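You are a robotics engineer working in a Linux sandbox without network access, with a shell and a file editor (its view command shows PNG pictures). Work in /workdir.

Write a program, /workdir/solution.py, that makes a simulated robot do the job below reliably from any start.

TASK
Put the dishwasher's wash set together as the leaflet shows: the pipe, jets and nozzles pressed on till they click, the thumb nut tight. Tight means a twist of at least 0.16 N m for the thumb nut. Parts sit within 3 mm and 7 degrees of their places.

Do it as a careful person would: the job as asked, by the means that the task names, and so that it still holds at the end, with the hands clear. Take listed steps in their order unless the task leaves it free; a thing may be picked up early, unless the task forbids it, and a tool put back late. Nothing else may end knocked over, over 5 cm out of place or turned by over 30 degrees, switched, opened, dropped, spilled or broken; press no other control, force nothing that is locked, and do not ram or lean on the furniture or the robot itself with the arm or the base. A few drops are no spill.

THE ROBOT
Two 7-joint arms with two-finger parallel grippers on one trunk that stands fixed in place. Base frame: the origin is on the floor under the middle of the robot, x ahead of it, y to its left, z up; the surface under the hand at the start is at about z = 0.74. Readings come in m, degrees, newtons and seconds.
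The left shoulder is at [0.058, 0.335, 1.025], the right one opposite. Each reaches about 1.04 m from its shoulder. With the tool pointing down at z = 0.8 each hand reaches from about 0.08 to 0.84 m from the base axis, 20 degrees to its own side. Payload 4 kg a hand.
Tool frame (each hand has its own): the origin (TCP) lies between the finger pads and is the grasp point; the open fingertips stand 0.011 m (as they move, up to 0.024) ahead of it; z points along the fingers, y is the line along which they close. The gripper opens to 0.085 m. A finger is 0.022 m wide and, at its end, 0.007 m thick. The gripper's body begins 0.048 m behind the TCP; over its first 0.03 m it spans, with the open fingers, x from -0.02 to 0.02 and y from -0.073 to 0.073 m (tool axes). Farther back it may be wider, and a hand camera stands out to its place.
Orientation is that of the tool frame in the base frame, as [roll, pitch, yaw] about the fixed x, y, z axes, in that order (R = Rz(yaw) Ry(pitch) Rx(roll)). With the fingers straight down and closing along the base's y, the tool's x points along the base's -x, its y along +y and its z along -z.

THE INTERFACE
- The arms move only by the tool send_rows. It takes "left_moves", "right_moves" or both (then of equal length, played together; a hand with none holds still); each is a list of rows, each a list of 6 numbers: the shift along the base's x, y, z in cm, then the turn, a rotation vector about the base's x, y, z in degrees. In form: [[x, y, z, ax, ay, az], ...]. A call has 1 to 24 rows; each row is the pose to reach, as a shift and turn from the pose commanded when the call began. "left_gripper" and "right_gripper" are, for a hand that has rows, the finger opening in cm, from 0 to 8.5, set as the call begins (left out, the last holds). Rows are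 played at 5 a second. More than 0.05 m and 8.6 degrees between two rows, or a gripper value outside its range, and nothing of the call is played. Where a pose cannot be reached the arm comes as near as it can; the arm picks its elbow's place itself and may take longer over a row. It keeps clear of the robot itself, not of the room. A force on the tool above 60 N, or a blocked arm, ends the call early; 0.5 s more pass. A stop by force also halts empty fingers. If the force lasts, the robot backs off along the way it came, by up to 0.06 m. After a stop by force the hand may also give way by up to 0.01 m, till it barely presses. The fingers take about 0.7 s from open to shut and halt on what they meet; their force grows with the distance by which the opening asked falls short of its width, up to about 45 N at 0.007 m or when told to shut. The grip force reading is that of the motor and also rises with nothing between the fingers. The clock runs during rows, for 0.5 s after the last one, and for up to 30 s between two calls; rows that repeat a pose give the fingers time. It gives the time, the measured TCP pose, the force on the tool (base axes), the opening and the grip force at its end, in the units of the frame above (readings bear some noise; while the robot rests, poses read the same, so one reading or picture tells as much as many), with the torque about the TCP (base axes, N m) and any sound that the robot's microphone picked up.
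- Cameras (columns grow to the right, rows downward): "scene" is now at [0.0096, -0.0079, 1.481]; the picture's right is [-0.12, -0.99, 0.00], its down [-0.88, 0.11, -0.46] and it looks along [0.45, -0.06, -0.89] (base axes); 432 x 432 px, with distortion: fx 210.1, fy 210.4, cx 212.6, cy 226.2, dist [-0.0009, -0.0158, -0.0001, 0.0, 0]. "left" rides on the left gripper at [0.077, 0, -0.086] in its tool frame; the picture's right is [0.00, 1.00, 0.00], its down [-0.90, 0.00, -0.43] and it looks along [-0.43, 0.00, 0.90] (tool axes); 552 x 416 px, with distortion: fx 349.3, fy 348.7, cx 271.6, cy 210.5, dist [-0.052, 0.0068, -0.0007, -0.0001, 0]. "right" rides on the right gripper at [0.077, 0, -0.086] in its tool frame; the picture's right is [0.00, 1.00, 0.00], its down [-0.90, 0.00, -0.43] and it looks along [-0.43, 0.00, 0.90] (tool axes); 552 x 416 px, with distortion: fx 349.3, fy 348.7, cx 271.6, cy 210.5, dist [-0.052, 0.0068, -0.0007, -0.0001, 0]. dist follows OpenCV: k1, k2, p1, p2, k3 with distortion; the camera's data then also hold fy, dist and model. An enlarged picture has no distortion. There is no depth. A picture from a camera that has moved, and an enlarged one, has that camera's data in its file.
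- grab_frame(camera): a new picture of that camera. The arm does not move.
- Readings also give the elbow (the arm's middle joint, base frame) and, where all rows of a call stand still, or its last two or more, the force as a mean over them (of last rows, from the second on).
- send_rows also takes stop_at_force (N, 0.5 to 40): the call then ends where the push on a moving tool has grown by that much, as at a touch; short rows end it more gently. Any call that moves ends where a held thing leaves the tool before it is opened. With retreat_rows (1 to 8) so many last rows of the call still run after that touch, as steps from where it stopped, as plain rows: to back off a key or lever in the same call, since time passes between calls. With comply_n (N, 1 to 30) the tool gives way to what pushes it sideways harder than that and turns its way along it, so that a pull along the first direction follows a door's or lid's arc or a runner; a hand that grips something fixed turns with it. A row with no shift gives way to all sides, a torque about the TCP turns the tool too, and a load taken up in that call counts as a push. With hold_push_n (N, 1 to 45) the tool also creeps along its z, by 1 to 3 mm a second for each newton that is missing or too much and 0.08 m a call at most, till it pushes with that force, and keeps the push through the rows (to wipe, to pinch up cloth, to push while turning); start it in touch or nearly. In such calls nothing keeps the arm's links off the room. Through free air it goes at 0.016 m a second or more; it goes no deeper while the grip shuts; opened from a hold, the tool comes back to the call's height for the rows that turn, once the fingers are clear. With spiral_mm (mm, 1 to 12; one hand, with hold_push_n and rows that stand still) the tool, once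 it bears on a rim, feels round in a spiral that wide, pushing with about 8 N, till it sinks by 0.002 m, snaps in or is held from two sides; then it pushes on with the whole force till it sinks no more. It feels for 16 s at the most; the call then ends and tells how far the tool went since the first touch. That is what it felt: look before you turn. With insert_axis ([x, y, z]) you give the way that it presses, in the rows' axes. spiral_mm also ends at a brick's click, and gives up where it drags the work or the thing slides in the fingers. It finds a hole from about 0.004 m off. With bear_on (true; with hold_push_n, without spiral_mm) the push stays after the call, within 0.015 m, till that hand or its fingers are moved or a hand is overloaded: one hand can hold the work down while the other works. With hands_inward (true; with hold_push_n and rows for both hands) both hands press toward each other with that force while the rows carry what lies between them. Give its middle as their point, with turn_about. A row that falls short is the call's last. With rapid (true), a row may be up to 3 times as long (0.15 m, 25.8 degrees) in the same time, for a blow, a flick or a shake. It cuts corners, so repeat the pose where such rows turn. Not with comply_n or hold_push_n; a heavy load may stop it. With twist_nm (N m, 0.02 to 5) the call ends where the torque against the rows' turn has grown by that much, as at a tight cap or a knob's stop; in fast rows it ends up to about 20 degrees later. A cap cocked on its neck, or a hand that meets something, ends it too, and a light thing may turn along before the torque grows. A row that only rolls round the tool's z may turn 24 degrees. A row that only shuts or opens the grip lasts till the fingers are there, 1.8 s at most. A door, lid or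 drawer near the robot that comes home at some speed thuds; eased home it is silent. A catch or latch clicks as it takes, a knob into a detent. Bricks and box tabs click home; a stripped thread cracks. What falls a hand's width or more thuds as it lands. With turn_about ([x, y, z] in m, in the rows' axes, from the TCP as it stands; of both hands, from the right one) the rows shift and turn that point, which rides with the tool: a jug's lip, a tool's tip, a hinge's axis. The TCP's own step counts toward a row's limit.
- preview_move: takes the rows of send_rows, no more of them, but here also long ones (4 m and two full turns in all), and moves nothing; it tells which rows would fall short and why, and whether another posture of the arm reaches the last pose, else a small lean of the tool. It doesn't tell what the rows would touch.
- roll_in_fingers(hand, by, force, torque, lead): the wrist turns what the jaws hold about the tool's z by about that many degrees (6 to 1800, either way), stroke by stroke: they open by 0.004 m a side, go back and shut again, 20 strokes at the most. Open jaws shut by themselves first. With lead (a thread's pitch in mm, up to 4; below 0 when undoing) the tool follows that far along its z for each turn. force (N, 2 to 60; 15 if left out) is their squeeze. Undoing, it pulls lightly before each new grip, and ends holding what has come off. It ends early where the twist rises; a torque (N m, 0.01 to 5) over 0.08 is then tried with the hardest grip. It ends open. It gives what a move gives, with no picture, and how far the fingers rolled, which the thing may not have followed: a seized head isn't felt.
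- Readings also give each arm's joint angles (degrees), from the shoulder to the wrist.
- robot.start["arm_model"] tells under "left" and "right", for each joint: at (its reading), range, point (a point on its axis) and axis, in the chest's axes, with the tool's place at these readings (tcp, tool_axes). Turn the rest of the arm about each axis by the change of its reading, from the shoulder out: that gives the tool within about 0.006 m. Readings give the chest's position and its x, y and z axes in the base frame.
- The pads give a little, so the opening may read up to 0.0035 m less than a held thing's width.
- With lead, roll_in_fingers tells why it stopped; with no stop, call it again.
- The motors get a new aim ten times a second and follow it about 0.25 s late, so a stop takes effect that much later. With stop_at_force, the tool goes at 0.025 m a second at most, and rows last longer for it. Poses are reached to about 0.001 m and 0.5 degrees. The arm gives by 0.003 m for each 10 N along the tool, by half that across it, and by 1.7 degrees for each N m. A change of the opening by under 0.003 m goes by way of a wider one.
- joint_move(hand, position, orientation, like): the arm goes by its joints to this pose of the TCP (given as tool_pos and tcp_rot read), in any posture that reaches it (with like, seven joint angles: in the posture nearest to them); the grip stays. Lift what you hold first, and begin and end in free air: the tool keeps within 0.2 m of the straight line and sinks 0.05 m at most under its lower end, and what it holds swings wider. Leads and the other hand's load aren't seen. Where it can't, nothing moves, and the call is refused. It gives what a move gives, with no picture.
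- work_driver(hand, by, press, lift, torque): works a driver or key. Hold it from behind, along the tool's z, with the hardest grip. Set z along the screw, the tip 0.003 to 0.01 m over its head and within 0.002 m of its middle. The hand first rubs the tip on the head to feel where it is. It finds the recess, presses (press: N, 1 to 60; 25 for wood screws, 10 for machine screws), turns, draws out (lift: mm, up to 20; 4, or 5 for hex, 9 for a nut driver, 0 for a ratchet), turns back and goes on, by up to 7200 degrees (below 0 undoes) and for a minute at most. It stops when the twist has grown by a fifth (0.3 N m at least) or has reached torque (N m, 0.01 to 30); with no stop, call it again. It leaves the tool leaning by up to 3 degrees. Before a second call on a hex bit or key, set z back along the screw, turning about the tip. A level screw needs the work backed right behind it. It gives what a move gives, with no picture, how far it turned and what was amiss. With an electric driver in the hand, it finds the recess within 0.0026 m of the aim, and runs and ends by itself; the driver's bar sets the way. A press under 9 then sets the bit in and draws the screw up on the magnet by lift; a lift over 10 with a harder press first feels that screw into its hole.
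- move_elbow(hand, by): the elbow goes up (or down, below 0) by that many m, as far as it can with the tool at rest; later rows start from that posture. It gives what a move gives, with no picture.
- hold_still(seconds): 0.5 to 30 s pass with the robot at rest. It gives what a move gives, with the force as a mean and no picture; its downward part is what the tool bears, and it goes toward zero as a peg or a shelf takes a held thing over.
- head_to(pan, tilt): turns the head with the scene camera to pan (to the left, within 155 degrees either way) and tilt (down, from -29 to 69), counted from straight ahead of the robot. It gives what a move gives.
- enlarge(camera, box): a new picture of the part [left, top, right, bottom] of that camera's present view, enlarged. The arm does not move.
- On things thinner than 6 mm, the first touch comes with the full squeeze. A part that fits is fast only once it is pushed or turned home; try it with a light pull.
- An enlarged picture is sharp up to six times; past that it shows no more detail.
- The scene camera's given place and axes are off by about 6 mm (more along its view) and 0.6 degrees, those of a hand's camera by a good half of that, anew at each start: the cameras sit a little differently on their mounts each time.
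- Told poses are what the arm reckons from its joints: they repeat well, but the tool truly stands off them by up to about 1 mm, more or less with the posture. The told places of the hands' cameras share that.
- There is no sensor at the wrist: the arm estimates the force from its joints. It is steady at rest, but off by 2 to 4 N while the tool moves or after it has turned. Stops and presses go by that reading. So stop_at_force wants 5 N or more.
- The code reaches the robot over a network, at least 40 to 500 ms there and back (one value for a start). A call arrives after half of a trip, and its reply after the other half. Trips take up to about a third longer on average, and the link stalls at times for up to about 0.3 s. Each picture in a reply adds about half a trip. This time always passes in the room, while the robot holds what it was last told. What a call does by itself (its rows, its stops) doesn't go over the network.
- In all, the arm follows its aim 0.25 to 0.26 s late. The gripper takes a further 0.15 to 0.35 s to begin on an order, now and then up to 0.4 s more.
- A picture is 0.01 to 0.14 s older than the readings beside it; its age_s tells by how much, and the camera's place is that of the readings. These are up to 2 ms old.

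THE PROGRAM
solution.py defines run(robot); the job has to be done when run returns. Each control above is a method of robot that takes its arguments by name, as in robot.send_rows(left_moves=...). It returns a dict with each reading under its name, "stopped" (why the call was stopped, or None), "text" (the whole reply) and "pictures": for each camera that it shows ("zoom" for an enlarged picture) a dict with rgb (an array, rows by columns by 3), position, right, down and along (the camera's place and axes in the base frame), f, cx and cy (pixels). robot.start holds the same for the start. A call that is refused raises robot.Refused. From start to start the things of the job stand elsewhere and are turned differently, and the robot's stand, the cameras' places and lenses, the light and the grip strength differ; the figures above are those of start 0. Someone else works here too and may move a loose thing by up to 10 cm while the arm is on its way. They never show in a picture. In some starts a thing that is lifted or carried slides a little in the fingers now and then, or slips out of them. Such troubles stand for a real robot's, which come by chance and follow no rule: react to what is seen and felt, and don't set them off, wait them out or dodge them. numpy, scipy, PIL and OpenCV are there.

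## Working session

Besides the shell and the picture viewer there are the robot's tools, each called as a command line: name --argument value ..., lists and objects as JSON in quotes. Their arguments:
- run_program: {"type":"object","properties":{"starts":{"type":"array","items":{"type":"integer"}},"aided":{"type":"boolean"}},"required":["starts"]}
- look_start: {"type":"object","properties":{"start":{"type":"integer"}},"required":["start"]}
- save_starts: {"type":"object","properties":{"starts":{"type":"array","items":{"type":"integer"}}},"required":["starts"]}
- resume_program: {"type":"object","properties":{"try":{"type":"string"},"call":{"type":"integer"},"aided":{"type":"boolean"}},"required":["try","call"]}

Start 0 reads:
t: 0.0
left_tool_pos: [0.4268, 0.1719, 1.0937]
left_tcp_rot: [-180.0, 0.0, 180.0]
left_wrist_force: [0.0, 0.0, 0.0]
left_torque: [0.0, 0.0, 0.0]
left_finger_gap: 0.0851
left_finger_force: 0.0
left_joint angles: [-19.2, 21.4, -61.8, 82.9, 18.8, 86.7, 138.1]
left_elbow: [0.1971, 0.3869, 1.4191]
right_tool_pos: [0.4766, -0.2614, 1.0617]
right_tcp_rot: [-180.0, 0.1, 179.9]
right_wrist_force: [0.0, 0.0, 0.0]
right_torque: [0.0, 0.0, 0.0]
right_finger_gap: 0.0851
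right_finger_force: 0.1
right_joint angles: [-35.2, 34.1, -77.5, 83.6, 33.2, 88.3, 139.0]
right_elbow: [0.2422, -0.4711, 1.377]
chest position: [-0.0001, 0.0, 1.0247]
chest axes: [[1.0, -0.0004, 0.0], [0.0004, 1.0, 0.0], [0.0, 0.0, 1.0]]
head pan, tilt: [-6.9, 62.8]
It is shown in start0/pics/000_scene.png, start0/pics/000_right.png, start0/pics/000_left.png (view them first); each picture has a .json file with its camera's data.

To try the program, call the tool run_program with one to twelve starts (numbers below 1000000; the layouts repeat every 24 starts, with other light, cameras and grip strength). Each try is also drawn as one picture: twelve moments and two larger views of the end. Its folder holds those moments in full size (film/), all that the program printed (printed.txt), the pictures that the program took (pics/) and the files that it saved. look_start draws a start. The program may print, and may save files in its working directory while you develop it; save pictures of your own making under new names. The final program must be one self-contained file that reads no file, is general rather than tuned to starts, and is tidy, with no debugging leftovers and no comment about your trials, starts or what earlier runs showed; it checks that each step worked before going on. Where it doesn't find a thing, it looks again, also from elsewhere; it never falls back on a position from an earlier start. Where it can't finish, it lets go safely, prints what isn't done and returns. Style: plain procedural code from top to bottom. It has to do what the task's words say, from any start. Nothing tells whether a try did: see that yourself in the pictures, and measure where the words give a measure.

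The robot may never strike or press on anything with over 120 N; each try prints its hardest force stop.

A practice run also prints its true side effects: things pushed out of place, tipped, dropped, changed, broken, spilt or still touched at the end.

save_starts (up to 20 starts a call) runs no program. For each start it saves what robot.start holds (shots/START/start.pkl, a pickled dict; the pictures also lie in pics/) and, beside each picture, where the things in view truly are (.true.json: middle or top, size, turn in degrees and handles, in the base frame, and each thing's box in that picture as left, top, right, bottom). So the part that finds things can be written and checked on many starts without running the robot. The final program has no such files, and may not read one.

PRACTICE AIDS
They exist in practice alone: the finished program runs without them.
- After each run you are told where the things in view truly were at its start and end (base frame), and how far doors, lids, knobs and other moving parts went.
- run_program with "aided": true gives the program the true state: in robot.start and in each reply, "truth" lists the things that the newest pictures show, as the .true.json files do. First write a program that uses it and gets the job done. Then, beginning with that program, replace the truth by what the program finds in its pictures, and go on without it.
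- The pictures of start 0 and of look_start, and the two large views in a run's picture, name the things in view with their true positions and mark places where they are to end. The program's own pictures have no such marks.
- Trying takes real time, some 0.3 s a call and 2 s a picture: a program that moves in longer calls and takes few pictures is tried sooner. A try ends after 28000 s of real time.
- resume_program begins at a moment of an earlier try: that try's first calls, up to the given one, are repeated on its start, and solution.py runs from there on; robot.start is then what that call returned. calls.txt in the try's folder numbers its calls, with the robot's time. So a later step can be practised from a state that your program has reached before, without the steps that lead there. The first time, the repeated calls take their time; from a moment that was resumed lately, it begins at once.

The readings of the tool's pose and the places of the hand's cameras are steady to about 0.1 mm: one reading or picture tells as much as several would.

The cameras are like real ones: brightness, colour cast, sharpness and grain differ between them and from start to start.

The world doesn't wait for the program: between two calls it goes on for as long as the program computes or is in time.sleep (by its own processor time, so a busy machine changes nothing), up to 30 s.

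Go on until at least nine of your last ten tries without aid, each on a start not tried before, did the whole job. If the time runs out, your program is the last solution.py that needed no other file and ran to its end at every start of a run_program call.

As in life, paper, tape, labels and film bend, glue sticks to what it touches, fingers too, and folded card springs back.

```bash
cd /workdir; ls -laR . | head -50; cat start0/pics/*.json; nproc; free -g; python3 -V
```

```text
.:
total 16
drwxr-xr-x  4 agent agent 4096 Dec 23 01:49 .
drwxr-xr-x 22 root  root  4096 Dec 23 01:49 ..
drwxr-xr-x  2 agent agent 4096 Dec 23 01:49 pics
drwxr-xr-x  3 agent agent 4096 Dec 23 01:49 start0

./pics:
total 8
drwxr-xr-x 2 agent agent 4096 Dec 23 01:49 .
drwxr-xr-x 4 agent agent 4096 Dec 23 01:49 ..

./start0:
total 12
drwxr-xr-x 3 agent agent 4096 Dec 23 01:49 .
drwxr-xr-x 4 agent agent 4096 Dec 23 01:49 ..
drwxr-xr-x 2 agent agent 4096 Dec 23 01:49 pics

./start0/pics:
total 896
drwxr-xr-x 2 agent agent   4096 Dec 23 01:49 .
drwxr-xr-x 3 agent agent   4096 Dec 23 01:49 ..
-rw-r--r-- 1 agent agent    276 Jan  1  1970 000_left.json
-rw-r--r-- 1 agent agent 276727 Jan  1  1970 000_left.png
-rw-r--r-- 1 agent agent    277 Jan  1  1970 000_right.json
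-rw-r--r-- 1 agent agent 336094 Jan  1  1970 000_right.png
-rw-r--r-- 1 agent agent    272 Jan  1  1970 000_scene.json
-rw-r--r-- 1 agent agent 277376 Jan  1  1970 000_scene.png
{"position": [0.3493, 0.1706, 1.1791], "right": [0.0017, 1.0, -0.0026], "down": [0.9019, -0.0004, 0.4319], "along": [0.4319, -0.0031, -0.9019], "f": 349.3, "cx": 271.6, "cy": 210.5, "fy": 348.7, "dist": [-0.052, 0.0068, -0.0007, -0.0001, 0], "model": "radial", "age_s": 0.028}{"position": [0.3996, -0.2623, 1.1472], "right": [0.0016, 1.0, -0.0016], "down": [0.9015, -0.0007, 0.4328], "along": [0.4328, -0.0022, -0.9015], "f": 349.3, "cx": 271.6, "cy": 210.5, "fy": 348.7, "dist": [-0.052, 0.0068, -0.0007, -0.0001, 0], "model": "radial", "age_s": 0.036}{"position": [0.0096, -0.0079, 1.481], "right": [-0.12, -0.9928, 0.0], "down": [-0.8826, 0.1067, -0.4579], "along": [0.4545, -0.055, -0.889], "f": 210.1, "cx": 212.6, "cy": 226.2, "fy": 210.4, "dist": [-0.0009, -0.0158, -0.0001, 0.0, 0], "model": "radial", "age_s": 0.025}2
               total        used        free      shared  buff/cache   available
Mem:               3           0           3           0           0           3
Swap:              0           0           0
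Python 3.13.15
```

View /workdir/start0/pics/000_scene.png

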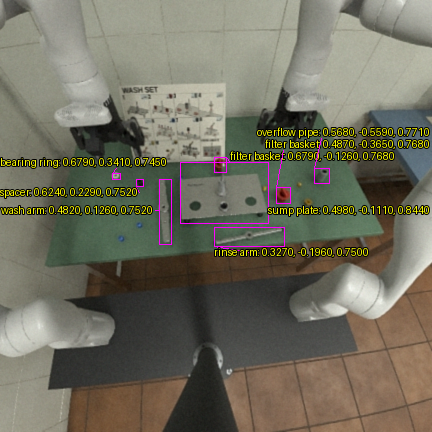

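View /workdir/start0/pics/000_right.png

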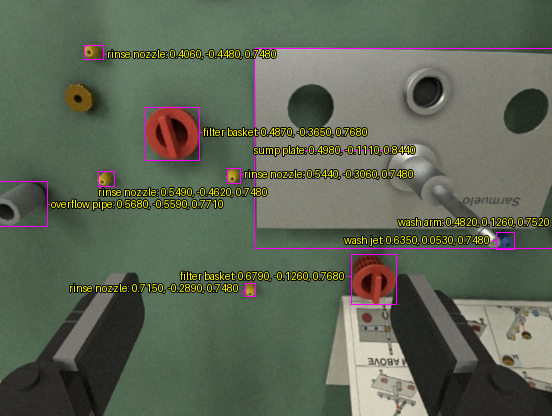

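View /workdir/start0/pics/000_left.png

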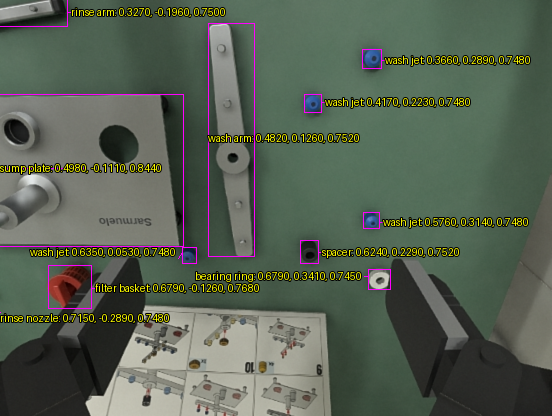

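```bash
cd /workdir; cat > solution.py <<'E'
import numpy as np
def run(robot):
    s=robot.start
    for k,v in s.items():
        if k!='pictures': print(k,':',v)
    for c,p in s['pictures'].items(): print(c,{k:v for k,v in p.items() if k!='rgb'})
    r=robot.enlarge(camera='scene',box=[115,70,235,170])
    print(r['text'],{k:(v if k!='rgb' else v.shape) for k,v in r['pictures']['zoom'].items()})
    for b in ([118,80,178,130],[170,80,230,130],[125,115,185,165],[170,115,230,165],[175,150,275,230],[205,205,295,260],[140,170,200,250],[260,160,340,220]):
        r=robot.enlarge(camera='scene',box=b)
        print(r['t'] if 't' in r else r.keys())
E
```

```text
(no output)
```

run_program --starts '[0]' --aided true

```text
start 0: the program ran to its end; ended at 1 s after 9 calls; force stops 0; side effects: none; picture: runs/001_start0/film.png
truly, at the start (base frame, m): sump plate middle [0.498, -0.111, 0.844], turned -90.0 degrees; filter basket middle [0.679, -0.126, 0.768], turned -176.0 degrees; filter basket middle [0.487, -0.365, 0.768], turned -169.0 degrees; bearing ring middle [0.679, 0.341, 0.745], turned 35.0 degrees; wash arm middle [0.482, 0.126, 0.752], turned 4.0 degrees; spacer middle [0.624, 0.229, 0.752], turned -45.0 degrees; rinse arm middle [0.327, -0.196, 0.75], turned -83.0 degrees; overflow pipe middle [0.568, -0.559, 0.771], turned -72.0 degrees; wash jet middle [0.576, 0.314, 0.748], turned 61.0 degrees; wash jet middle [0.366, 0.289, 0.748], turned -11.0 degrees; wash jet middle [0.635, 0.053, 0.748], turned 53.0 degrees; wash jet middle [0.417, 0.223, 0.748], turned 112.0 degrees; rinse nozzle middle [0.715, -0.289, 0.748], turned 48.0 degrees; rinse nozzle middle [0.549, -0.462, 0.748], turned 30.0 degrees; rinse nozzle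 middle [0.406, -0.448, 0.748], turned 10.0 degrees; rinse nozzle middle [0.544, -0.306, 0.748], turned 75.0 degrees
truly, at the end (base frame, m): sump plate middle [0.498, -0.111, 0.844], turned -90.0 degrees; filter basket middle [0.679, -0.126, 0.768], turned -176.0 degrees; filter basket middle [0.487, -0.365, 0.768], turned -169.0 degrees; bearing ring middle [0.679, 0.341, 0.745], turned 35.0 degrees; wash arm middle [0.482, 0.126, 0.752], turned 4.0 degrees; spacer middle [0.624, 0.229, 0.752], turned -45.0 degrees; rinse arm middle [0.327, -0.196, 0.75], turned -83.0 degrees; overflow pipe middle [0.568, -0.559, 0.771], turned -72.0 degrees; wash jet middle [0.576, 0.314, 0.748], turned 61.0 degrees; wash jet middle [0.366, 0.289, 0.748], turned -11.0 degrees; wash jet middle [0.635, 0.053, 0.748], turned 53.0 degrees; wash jet middle [0.417, 0.223, 0.748], turned 112.0 degrees; rinse nozzle middle [0.715, -0.289, 0.748], turned 48.0 degrees; rinse nozzle middle [0.549, -0.462, 0.748], turned 30.0 degrees; rinse nozzle middle [0.406, -0.448, 0.748], turned 10.0 degrees; rinse nozzle middle [0.544, -0.306, 0.748], turned 75.0 degrees
is': [[0.0, 0.0, 1.0], [0.576, 0.8174, 0.0], [-0.4578, 0.3227, -0.8284], [-0.5362, 0.643, 0.5468], [-0.7554, -0.6546, 0.029], [-0.6549, 0.7557, -0.001], [-0.0015, -0.0001, 1.0]], 'slides': [False, False, False, False, False, False, False], 'tcp': [0.4768, -0.2611, 0.0369], 'tool_axes': [[-1.0, 0.0007, -0.0015], [0.0007, 1.0, 0.0001], [0.0015, 0.0001, -1.0]]}}
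scene {'position': array([ 0.0096, -0.0079,  1.481 ]), 'right': array([-0.12  , -0.9928,  0.    ]), 'down': array([-0.8826,  0.1067, -0.4579]), 'along': array([ 0.4545, -0.055 , -0.889 ]), 'f': 210.1, 'cx': 212.6, 'cy': 226.2, 'fy': 210.4, 'dist': array([-0.0009, -0.0158, -0.0001,  0.    ,  0.    ]), 'model': 'radial', 'age_s': 0.025}
right {'position': array([ 0.3996, -0.2623,  1.1472]), 'right': array([ 0.0016,  1.    , -0.0016]), 'down': array([ 9.015e-01, -7.000e-04,  4.328e-01]), 'along': array([ 0.4328, -0.0022, -0.9015]), 'f': 349.3, 'cx': 271.6, 'cy': 210.5, 'fy': 348.7, 'dist': array([-0.052 ,  0.0068, -0.0007, -0.0001,  0.    ]), 'model': 'radial', 'age_s': 0.036}
left {'position': array([0.3493, 0.1706, 1.1791]), 'right': array([ 0.0017,  1.    , -0.0026]), 'down': array([ 9.019e-01, -4.000e-04,  4.319e-01]), 'along': array([ 0.4319, -0.0031, -0.9019]), 'f': 349.3, 'cx': 271.6, 'cy': 210.5, 'fy': 348.7, 'dist': array([-0.052 ,  0.0068, -0.0007, -0.0001,  0.    ]), 'model': 'radial', 'age_s': 0.028}
3.56 times; it has an f, cx and cy of its own {'position': array([ 0.0096, -0.0079,  1.481 ]), 'right': array([-0.1196, -0.9928,  0.    ]), 'down': array([-0.8826,  0.1063, -0.4579]), 'along': array([ 0.4546, -0.0548, -0.889 ]), 'f': 749.0, 'cx': 351.5, 'cy': 596.8, 'age_s': 0.025, 'rgb': (432, 432, 3)}
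dict_keys(['stopped', 'text', '7.12 times; it has an f, cx and cy of its own', 'truth', 'pictures'])
dict_keys(['stopped', 'text', '7.17 times; it has an f, cx and cy of its own', 'truth', 'pictures'])
dict_keys(['stopped', 'text', '7.17 times; it has an f, cx and cy of its own', 'truth', 'pictures'])
dict_keys(['stopped', 'text', '7.19 times; it has an f, cx and cy of its own', 'truth', 'pictures'])
dict_keys(['stopped', 'text', '4.32 times; it has an f, cx and cy of its own', 'truth', 'pictures'])
dict_keys(['stopped', 'text', '4.80 times; it has an f, cx and cy of its own', 'truth', 'pictures'])
dict_keys(['stopped', 'text', '5.40 times; it has an f, cx and cy of its own', 'truth', 'pictures'])
dict_keys(['stopped', 'text', '5.37 times; it has an f, cx and cy of its own', 'truth', 'pictures'])
```

save_starts --starts '[0,1,2,3,4,5,6,7,8,9,10,11]'

```text
shots/0: start.pkl, pics/000_scene.true.json, pics/000_right.true.json, pics/000_left.true.json
shots/1: start.pkl, pics/000_scene.true.json, pics/000_right.true.json, pics/000_left.true.json
shots/2: start.pkl, pics/000_scene.true.json, pics/000_right.true.json, pics/000_left.true.json
shots/3: start.pkl, pics/000_scene.true.json, pics/000_right.true.json, pics/000_left.true.json
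shots/4: start.pkl, pics/000_scene.true.json, pics/000_right.true.json, pics/000_left.true.json
shots/5: start.pkl, pics/000_scene.true.json, pics/000_right.true.json, pics/000_left.true.json
shots/6: start.pkl, pics/000_scene.true.json, pics/000_right.true.json, pics/000_left.true.json
shots/7: start.pkl, pics/000_scene.true.json, pics/000_right.true.json, pics/000_left.true.json
shots/8: start.pkl, pics/000_scene.true.json, pics/000_right.true.json, pics/000_left.true.json
shots/9: start.pkl, pics/000_scene.true.json, pics/000_right.true.json, pics/000_left.true.json
shots/10: start.pkl, pics/000_scene.true.json, pics/000_right.true.json, pics/000_left.true.json
shots/11: start.pkl, pics/000_scene.true.json, pics/000_right.true.json, pics/000_left.true.json
```

```bash
cd /workdir; ls -R runs/001_start0; cat runs/001_start0/printed.txt | cut -c1-6000; cat runs/001_start0/calls.txt; cat shots/0/pics/000_right.true.json
```

```text
runs/001_start0:
calls.txt
film
film.png
pics
printed.txt
solution.py

runs/001_start0/film:
00_0s.png
01_0s.png
02_0s.png
03_0s.png
04_0s.png
05_0s.png
06_1s.png
07_1s.png
08_1s.png
09_1s.png
10_1s.png
11_1s.png

runs/001_start0/pics:
000_left.json
000_left.png
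000_right.json
000_right.png
000_scene.json
000_scene.png
001_zoom.json
001_zoom.png
002_zoom.json
002_zoom.png
003_zoom.json
003_zoom.png
004_zoom.json
004_zoom.png
005_zoom.json
005_zoom.png
006_zoom.json
006_zoom.png
007_zoom.json
007_zoom.png
008_zoom.json
008_zoom.png
009_zoom.json
009_zoom.png
stopped : None
text : t: 0.0
left_tool_pos: [0.4268, 0.1719, 1.0937]
left_tcp_rot: [-180.0, 0.0, 180.0]
left_wrist_force: [0.0, 0.0, 0.0]
left_torque: [0.0, 0.0, 0.0]
left_finger_gap: 0.0851
left_finger_force: 0.0
left_joint angles: [-19.2, 21.4, -61.8, 82.9, 18.8, 86.7, 138.1]
left_elbow: [0.1971, 0.3869, 1.4191]
right_tool_pos: [0.4766, -0.2614, 1.0617]
right_tcp_rot: [-180.0, 0.1, 179.9]
right_wrist_force: [0.0, 0.0, 0.0]
right_torque: [0.0, 0.0, 0.0]
right_finger_gap: 0.0851
right_finger_force: 0.1
right_joint angles: [-35.2, 34.1, -77.5, 83.6, 33.2, 88.3, 139.0]
right_elbow: [0.2422, -0.4711, 1.377]
chest position: [-0.0001, 0.0, 1.0247]
chest axes: [[1.0, -0.0004, 0.0], [0.0004, 1.0, 0.0], [0.0, 0.0, 1.0]]
head pan, tilt: [-6.9, 62.8]
t : 0.0
left_tool_pos : [0.4268, 0.1719, 1.0937]
left_tcp_rot : [-180.0, 0.0, 180.0]
left_wrist_force : [0.0, 0.0, 0.0]
left_torque : [0.0, 0.0, 0.0]
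left_finger_gap : 0.0851
left_finger_force : 0.0
left_joint angles : [-19.2, 21.4, -61.8, 82.9, 18.8, 86.7, 138.1]
left_elbow : [0.1971, 0.3869, 1.4191]
right_tool_pos : [0.4766, -0.2614, 1.0617]
right_tcp_rot : [-180.0, 0.1, 179.9]
right_wrist_force : [0.0, 0.0, 0.0]
right_torque : [0.0, 0.0, 0.0]
right_finger_gap : 0.0851
right_finger_force : 0.1
right_joint angles : [-35.2, 34.1, -77.5, 83.6, 33.2, 88.3, 139.0]
right_elbow : [0.2422, -0.4711, 1.377]
chest position : [-0.0001, 0.0, 1.0247]
chest axes : [[1.0, -0.0004, 0.0], [0.0004, 1.0, 0.0], [0.0, 0.0, 1.0]]
head pan, tilt : [-6.9, 62.8]
truth : [{'name': 'sump plate', 'centre': [0.498, -0.111, 0.844], 'size': [0.33, 0.19, 0.209], 'yaw': -90.0, 'tilt': 0, 'foot_top_z': [0.74, 0.949]}, {'name': 'filter basket', 'centre': [0.679, -0.126, 0.768], 'size': [0.056, 0.053, 0.056], 'yaw': -176.0, 'tilt': 0, 'foot_top_z': [0.74, 0.796]}, {'name': 'filter basket', 'centre': [0.487, -0.365, 0.768], 'size': [0.056, 0.053, 0.056], 'yaw': -169.0, 'tilt': 0, 'foot_top_z': [0.74, 0.796]}, {'name': 'bearing ring', 'centre': [0.679, 0.341, 0.745], 'size': [0.032, 0.032, 0.01], 'yaw': 35.0, 'tilt': 0, 'foot_top_z': [0.74, 0.75]}, {'name': 'wash arm', 'centre': [0.482, 0.126, 0.752], 'size': [0.3, 0.042, 0.024], 'yaw': 4.0, 'tilt': 0, 'foot_top_z': [0.74, 0.764]}, {'name': 'spacer', 'centre': [0.624, 0.229, 0.752], 'size': [0.024, 0.024, 0.024], 'yaw': -45.0, 'tilt': 0, 'foot_top_z': [0.74, 0.764]}, {'name': 'rinse arm', 'centre': [0.327, -0.196, 0.75], 'size': [0.28, 0.032, 0.021], 'yaw': -83.0, 'tilt': 0, 'foot_top_z': [0.74, 0.761]}, {'name': 'overflow pipe', 'centre': [0.568, -0.559, 0.771], 'size': [0.034, 0.032, 0.062], 'yaw': -72.0, 'tilt': 0, 'foot_top_z': [0.74, 0.802]}, {'name': 'wash jet', 'centre': [0.576, 0.314, 0.748], 'size':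 [0.019, 0.019, 0.017], 'yaw': 61.0, 'tilt': 0, 'foot_top_z': [0.74, 0.757]}, {'name': 'wash jet', 'centre': [0.366, 0.289, 0.748], 'size': [0.019, 0.019, 0.017], 'yaw': -11.0, 'tilt': 0, 'foot_top_z': [0.74, 0.757]}, {'name': 'wash jet', 'centre': [0.635, 0.053, 0.748], 'size': [0.019, 0.019, 0.017], 'yaw': 53.0, 'tilt': 0, 'foot_top_z': [0.74, 0.757]}, {'name': 'wash jet', 'centre': [0.417, 0.223, 0.748], 'size': [0.019, 0.019, 0.017], 'yaw': 112.0, 'tilt': 0, 'foot_top_z': [0.74, 0.757]}, {'name': 'rinse nozzle', 'centre': [0.715, -0.289, 0.748], 'size': [0.014, 0.014, 0.017], 'yaw': 48.0, 'tilt': 0, 'foot_top_z': [0.74, 0.757]}, {'name': 'rinse nozzle', 'centre': [0.549, -0.462, 0.748], 'size': [0.014, 0.014, 0.017], 'yaw': 30.0, 'tilt': 0, 'foot_top_z': [0.74, 0.757]}, {'name': 'rinse nozzle', 'centre': [0.406, -0.448, 0.748], 'size': [0.014, 0.014, 0.017], 'yaw': 10.0, 'tilt': 0, 'foot_top_z': [0.74, 0.757]}, {'name': 'rinse nozzle', 'centre': [0.544, -0.306, 0.748], 'size': [0.014, 0.014, 0.017], 'yaw': 75.0, 'tilt': 0, 'foot_top_z': [0.74, 0.757]}]
arm_model : {'left': {'at': [-19.18, 21.37, -61.77, 82.89, 18.76, 86.74, 138.09], 'range': [[-175.0, 175.0], [-126.0, 126.0], [-175.0, 175.0], [2.0, 145.0], [-175.0, 175.0], [-117.0, 117.0], [-175.0, 175.0]], 'point': [[0.06, 0.33, -0.1284], [0.0582, 0.3351, 0.0], [0.1285, 0.3663, 0.1959], [0.197, 0.3869, 0.3939], [0.3478, 0.2433, 0.3843], [0.4264, 0.1724, 0.3784], [0.4264, 0.1722, 0.2109]], 'axis': [[0.0, 0.0, -1.0], [-0.3286, 0.9445, 0.0], [0.3441, 0.1197, 0.9313], [0.6195, 0.7164, -0.321], [0.7427, -0.6673, -0.0558], [0.6683, 0.7439, 0.0], [0.0008, -0.0007, -1.0]], 'slides': [False, False, False, False, False, False, False], 'tcp': [0.4265, 0.1721, 0.0689], 'tool_axes': [[-1.0, 0.0004, -0.0008], [0.0004, 1.0, -0.0007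], [0.0008, -0.0007, -1.0]]}, 'right': {'at': [-35.17, 34.06, -77.48, 83.65, 33.22, 88.27, 139.05], 'range': [[-175.0, 175.0], [-126.0, 126.0], [-175.0, 175.0], [2.0, 145.0], [-175.0, 175.0], [-117.0, 117.0], [-175.0, 175.0]], 'point': [[0.06, -0.33, -0.1284], [0.0569, -0.3344, 0.0], [0.1496, -0.4075, 0.1743], [0.2425, -0.4713, 0.352], [0.3965, -0.3307, 0.3495], [0.4764, -0.2613, 0.3464], [0.4765, -0.2611, 0.179]], 'axis': [[0.0, 0.0, 1.0], [0.576, 0.8174, 0.0], [-0.4578, 0.3227, -0.8284], [-0.5362, 0.643, 0.5468], [-0.7554, -0.6546, 0.029], [-0.6549, 0.7557, -0.001], [-0.0015, -0.0001, 1.0]], 'slides': [False, False, False, False, False, False, False], 'tcp': [0.4768, -0.2611, 0.0369], 'tool_axes': [[-1.0, 0.0007, -0.0015], [0.0007, 1.0, 0.0001], [0.0015, 0.0001, -1.0]]}}
scene {'position': array([ 0.0096, -0.0079,  1.481 ]), 'right': array([-0.12  , -0.9928,  0.    ]), 'down': array([-0.8826,  0.1067, -0.4579]), 'along': array([ 0.4545, -0.055 , -0.889 ]), 'f': 210.1, 'cx': 212.6, 'cy': 226.2, 'fy': 210.4, 'dist': array([-0.0009, -0.0158, -0.0001,  0.    ,  0.    ]), 'model': 'radial', 'age_s': 0.025}
right {'position': array([ 0.3996, -0.2623,  1.1472]), 'right': array([ 0.0016,  1.    , -0.0016]), 'down': array([ 9.015e-01, -7.000e-04,  4.328e-01]), 'along': array([ 0.4328, -0.0022, -0.9015]), 'f': 349.3, 'cx': 271.6, 'cy': 210.5, 'fy': 348.7, 'dist': array([-0.052 ,  0.0068, -0.0007, -0.0001,  0.    ]), 'model': 'radial', 'age_s': 0.036}
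left {'position': array([0.3493, 0.1706, 1.1791]), 'right': array([ 0.0017,  1.    , -0.0026]), 'down': array([ 9.019e-01, -4.000e-04,  4.319e-01]), 'along': array([ 0.4319, -0.0031, -0.9019]), 'f': 349.3, 'cx': 271.6, 'cy': 210.5, 'fy': 348.7, 'dist': array([-0.052 ,  0.0068, -0.0007, -0.0001,  0.    ]), 'model': 'radial', 'age_s': 0.028}
3.56 times; it has an f, cx and cy of its own {'position': array([ 0.0096, -0.0079,  1.481 ]), 'right': array([-0.1196, -0.9928,  0.    ]), 'down': array([-0.8826,  0.1063, -0.4579]), 'along': array([ 0.4546, -0.0548, -0.889 ]), 'f': 749.0, 'cx': 351.5, 'cy': 596.8, 'age_s': 0.025, 'rgb': (432, 432, 3)}
dict_keys(['stopped', 'text', '7.12 times; it has an f, cx and cy of its own', 'truth', 'pictures'])
dict_keys(['stopped', 'text', '7.17 times; it has an f, cx and cy of its own', 'truth', 'pictures'])
dict_keys(['stopped', 'text', '7.17 times; it has an f, cx and cy of its own', 'truth', 'pictures'])
dict_keys(['stopped', 'text', '7.19 times; it has an f, cx and cy of its own', 'truth', 'pictures'])
dict_keys(['stopped', 'text', '4.32 times; it has an f, cx and cy of its own', 'truth', 'pictures'])
dict_keys(['stopped', 'text', '4.80 times; it has an f, cx and cy of its own', 'truth', 'pictures'])
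dict_keys(['stopped', 'text', '5.40 times; it has an f, cx and cy of its own', 'truth', 'pictures'])
dict_keys(['stopped', 'text', '5.37 times; it has an f, cx and cy of its own', 'truth', 'pictures'])
1 0.1 s enlarge
2 0.2 s enlarge
3 0.4 s enlarge
4 0.6 s enlarge
5 0.7 s enlarge
6 0.8 s enlarge
7 1.0 s enlarge
8 1.1 s enlarge
9 1.3 s enlarge
{"time_s": 0.0, "things": [{"name": "sump plate", "centre": [0.498, -0.111, 0.844], "size": [0.33, 0.19, 0.209], "yaw": -90.0, "tilt": 0, "foot_top_z": [0.74, 0.949], "box": [254, 48, 558, 248]}, {"name": "filter basket", "centre": [0.679, -0.126, 0.768], "size": [0.056, 0.053, 0.056], "yaw": -176.0, "tilt": 0, "foot_top_z": [0.74, 0.796], "box": [351, 254, 396, 304]}, {"name": "filter basket", "centre": [0.487, -0.365, 0.768], "size": [0.056, 0.053, 0.056], "yaw": -169.0, "tilt": 0, "foot_top_z": [0.74, 0.796], "box": [145, 107, 199, 160]}, {"name": "bearing ring", "centre": [0.679, 0.341, 0.745], "size": [0.032, 0.032, 0.01], "yaw": 35.0, "tilt": 0, "foot_top_z": [0.74, 0.75]}, {"name": "wash arm", "centre": [0.482, 0.126, 0.752], "size": [0.3, 0.042, 0.024], "yaw": 4.0, "tilt": 0, "foot_top_z": [0.74, 0.764], "box": [552, 214, 558, 239]}, {"name": "spacer", "centre": [0.624, 0.229, 0.752], "size": [0.024, 0.024, 0.024], "yaw": -45.0, "tilt": 0, "foot_top_z": [0.74, 0.764]}, {"name": "rinse arm", "centre": [0.327, -0.196, 0.75], "size": [0.28, 0.032, 0.021], "yaw": -83.0, "tilt": 0, "foot_top_z": [0.74, 0.761]}, {"name": "overflow pipe", "centre": [0.568, -0.559, 0.771], "size": [0.034, 0.032, 0.062], "yaw": -72.0, "tilt": 0, "foot_top_z": [0.74, 0.802], "box": [-10, 181, 47, 226]}, {"name": "wash jet", "centre": [0.576, 0.314, 0.748], "size": [0.019, 0.019, 0.017], "yaw": 61.0, "tilt": 0, "foot_top_z": [0.74, 0.757]}, {"name": "wash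 jet", "centre": [0.366, 0.289, 0.748], "size": [0.019, 0.019, 0.017], "yaw": -11.0, "tilt": 0, "foot_top_z": [0.74, 0.757]}, {"name": "wash jet", "centre": [0.635, 0.053, 0.748], "size": [0.019, 0.019, 0.017], "yaw": 53.0, "tilt": 0, "foot_top_z": [0.74, 0.757], "box": [496, 232, 514, 249]}, {"name": "wash jet", "centre": [0.417, 0.223, 0.748], "size": [0.019, 0.019, 0.017], "yaw": 112.0, "tilt": 0, "foot_top_z": [0.74, 0.757]}, {"name": "rinse nozzle", "centre": [0.715, -0.289, 0.748], "size": [0.014, 0.014, 0.017], "yaw": 48.0, "tilt": 0, "foot_top_z": [0.74, 0.757], "box": [245, 283, 255, 296]}, {"name": "rinse nozzle", "centre": [0.549, -0.462, 0.748], "size": [0.014, 0.014, 0.017], "yaw": 30.0, "tilt": 0, "foot_top_z": [0.74, 0.757], "box": [98, 171, 114, 186]}, {"name": "rinse nozzle", "centre": [0.406, -0.448, 0.748], "size": [0.014, 0.014, 0.017], "yaw": 10.0, "tilt": 0, "foot_top_z": [0.74, 0.757], "box": [84, 45, 103, 59]}, {"name": "rinse nozzle", "centre": [0.544, -0.306, 0.748], "size": [0.014, 0.014, 0.017], "yaw": 75.0, "tilt": 0, "foot_top_z": [0.74, 0.757], "box": [227, 168, 240, 183]}]}
```

View /workdir/runs/001_start0/film.png

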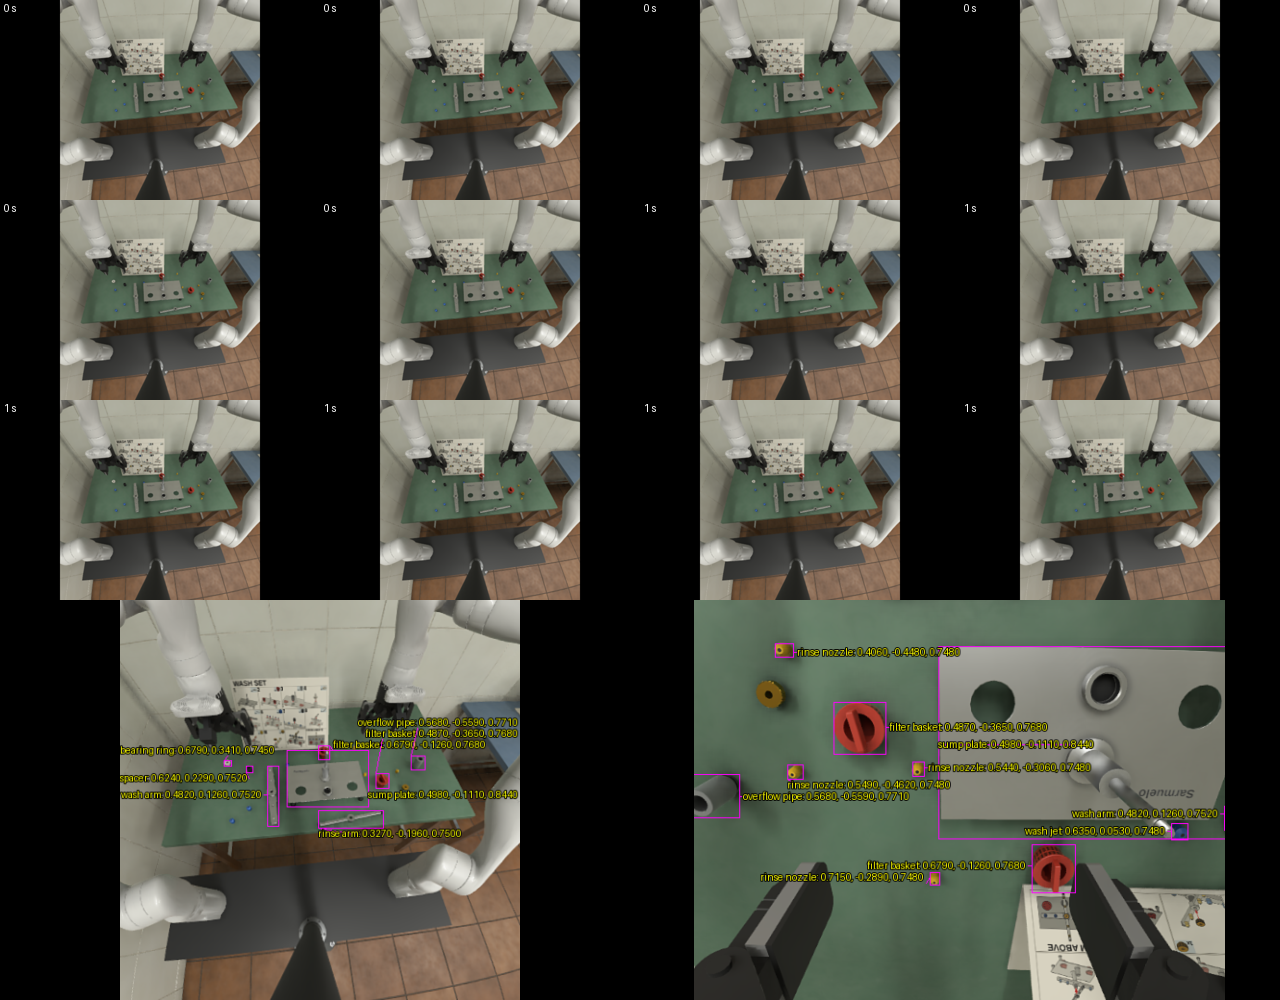

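```bash
cd /workdir; mkdir -p dev; cat > dev/mont.py <<'E'
import sys
from PIL import Image, ImageDraw
# usage: mont.py out cols scale files...
out=sys.argv[1];cols=int(sys.argv[2]);sc=float(sys.argv[3]);fs=sys.argv[4:]
ims=[Image.open(f).convert('RGB') for f in fs]
ims=[i.resize((int(i.width*sc),int(i.height*sc)),Image.LANCZOS) for i in ims]
w=max(i.width for i in ims);h=max(i.height for i in ims)
rows=(len(ims)+cols-1)//cols
M=Image.new('RGB',(w*cols,h*rows))
d=ImageDraw.Draw(M)
for k,i in enumerate(ims):
    M.paste(i,(k%cols*w,k//cols*h))
    p=fs[k].split('/')
    d.text((k%cols*w+2,k//cols*h+2),(p[-3][-10:] if len(p)>2 else '')+' '+p[-1],fill=(255,255,0))
M.save(out)
E
python3 dev/mont.py /tmp/a.png 2 1.6 runs/001_start0/pics/00[2-5]_zoom.png; python3 dev/mont.py /tmp/b.png 3 1.2 runs/001_start0/pics/00[16-9]_zoom.png;  python3 dev/mont.py /tmp/c.png 4 1 shots/{0..11}/pics/000_scene.png
```

```text
(no output)
```

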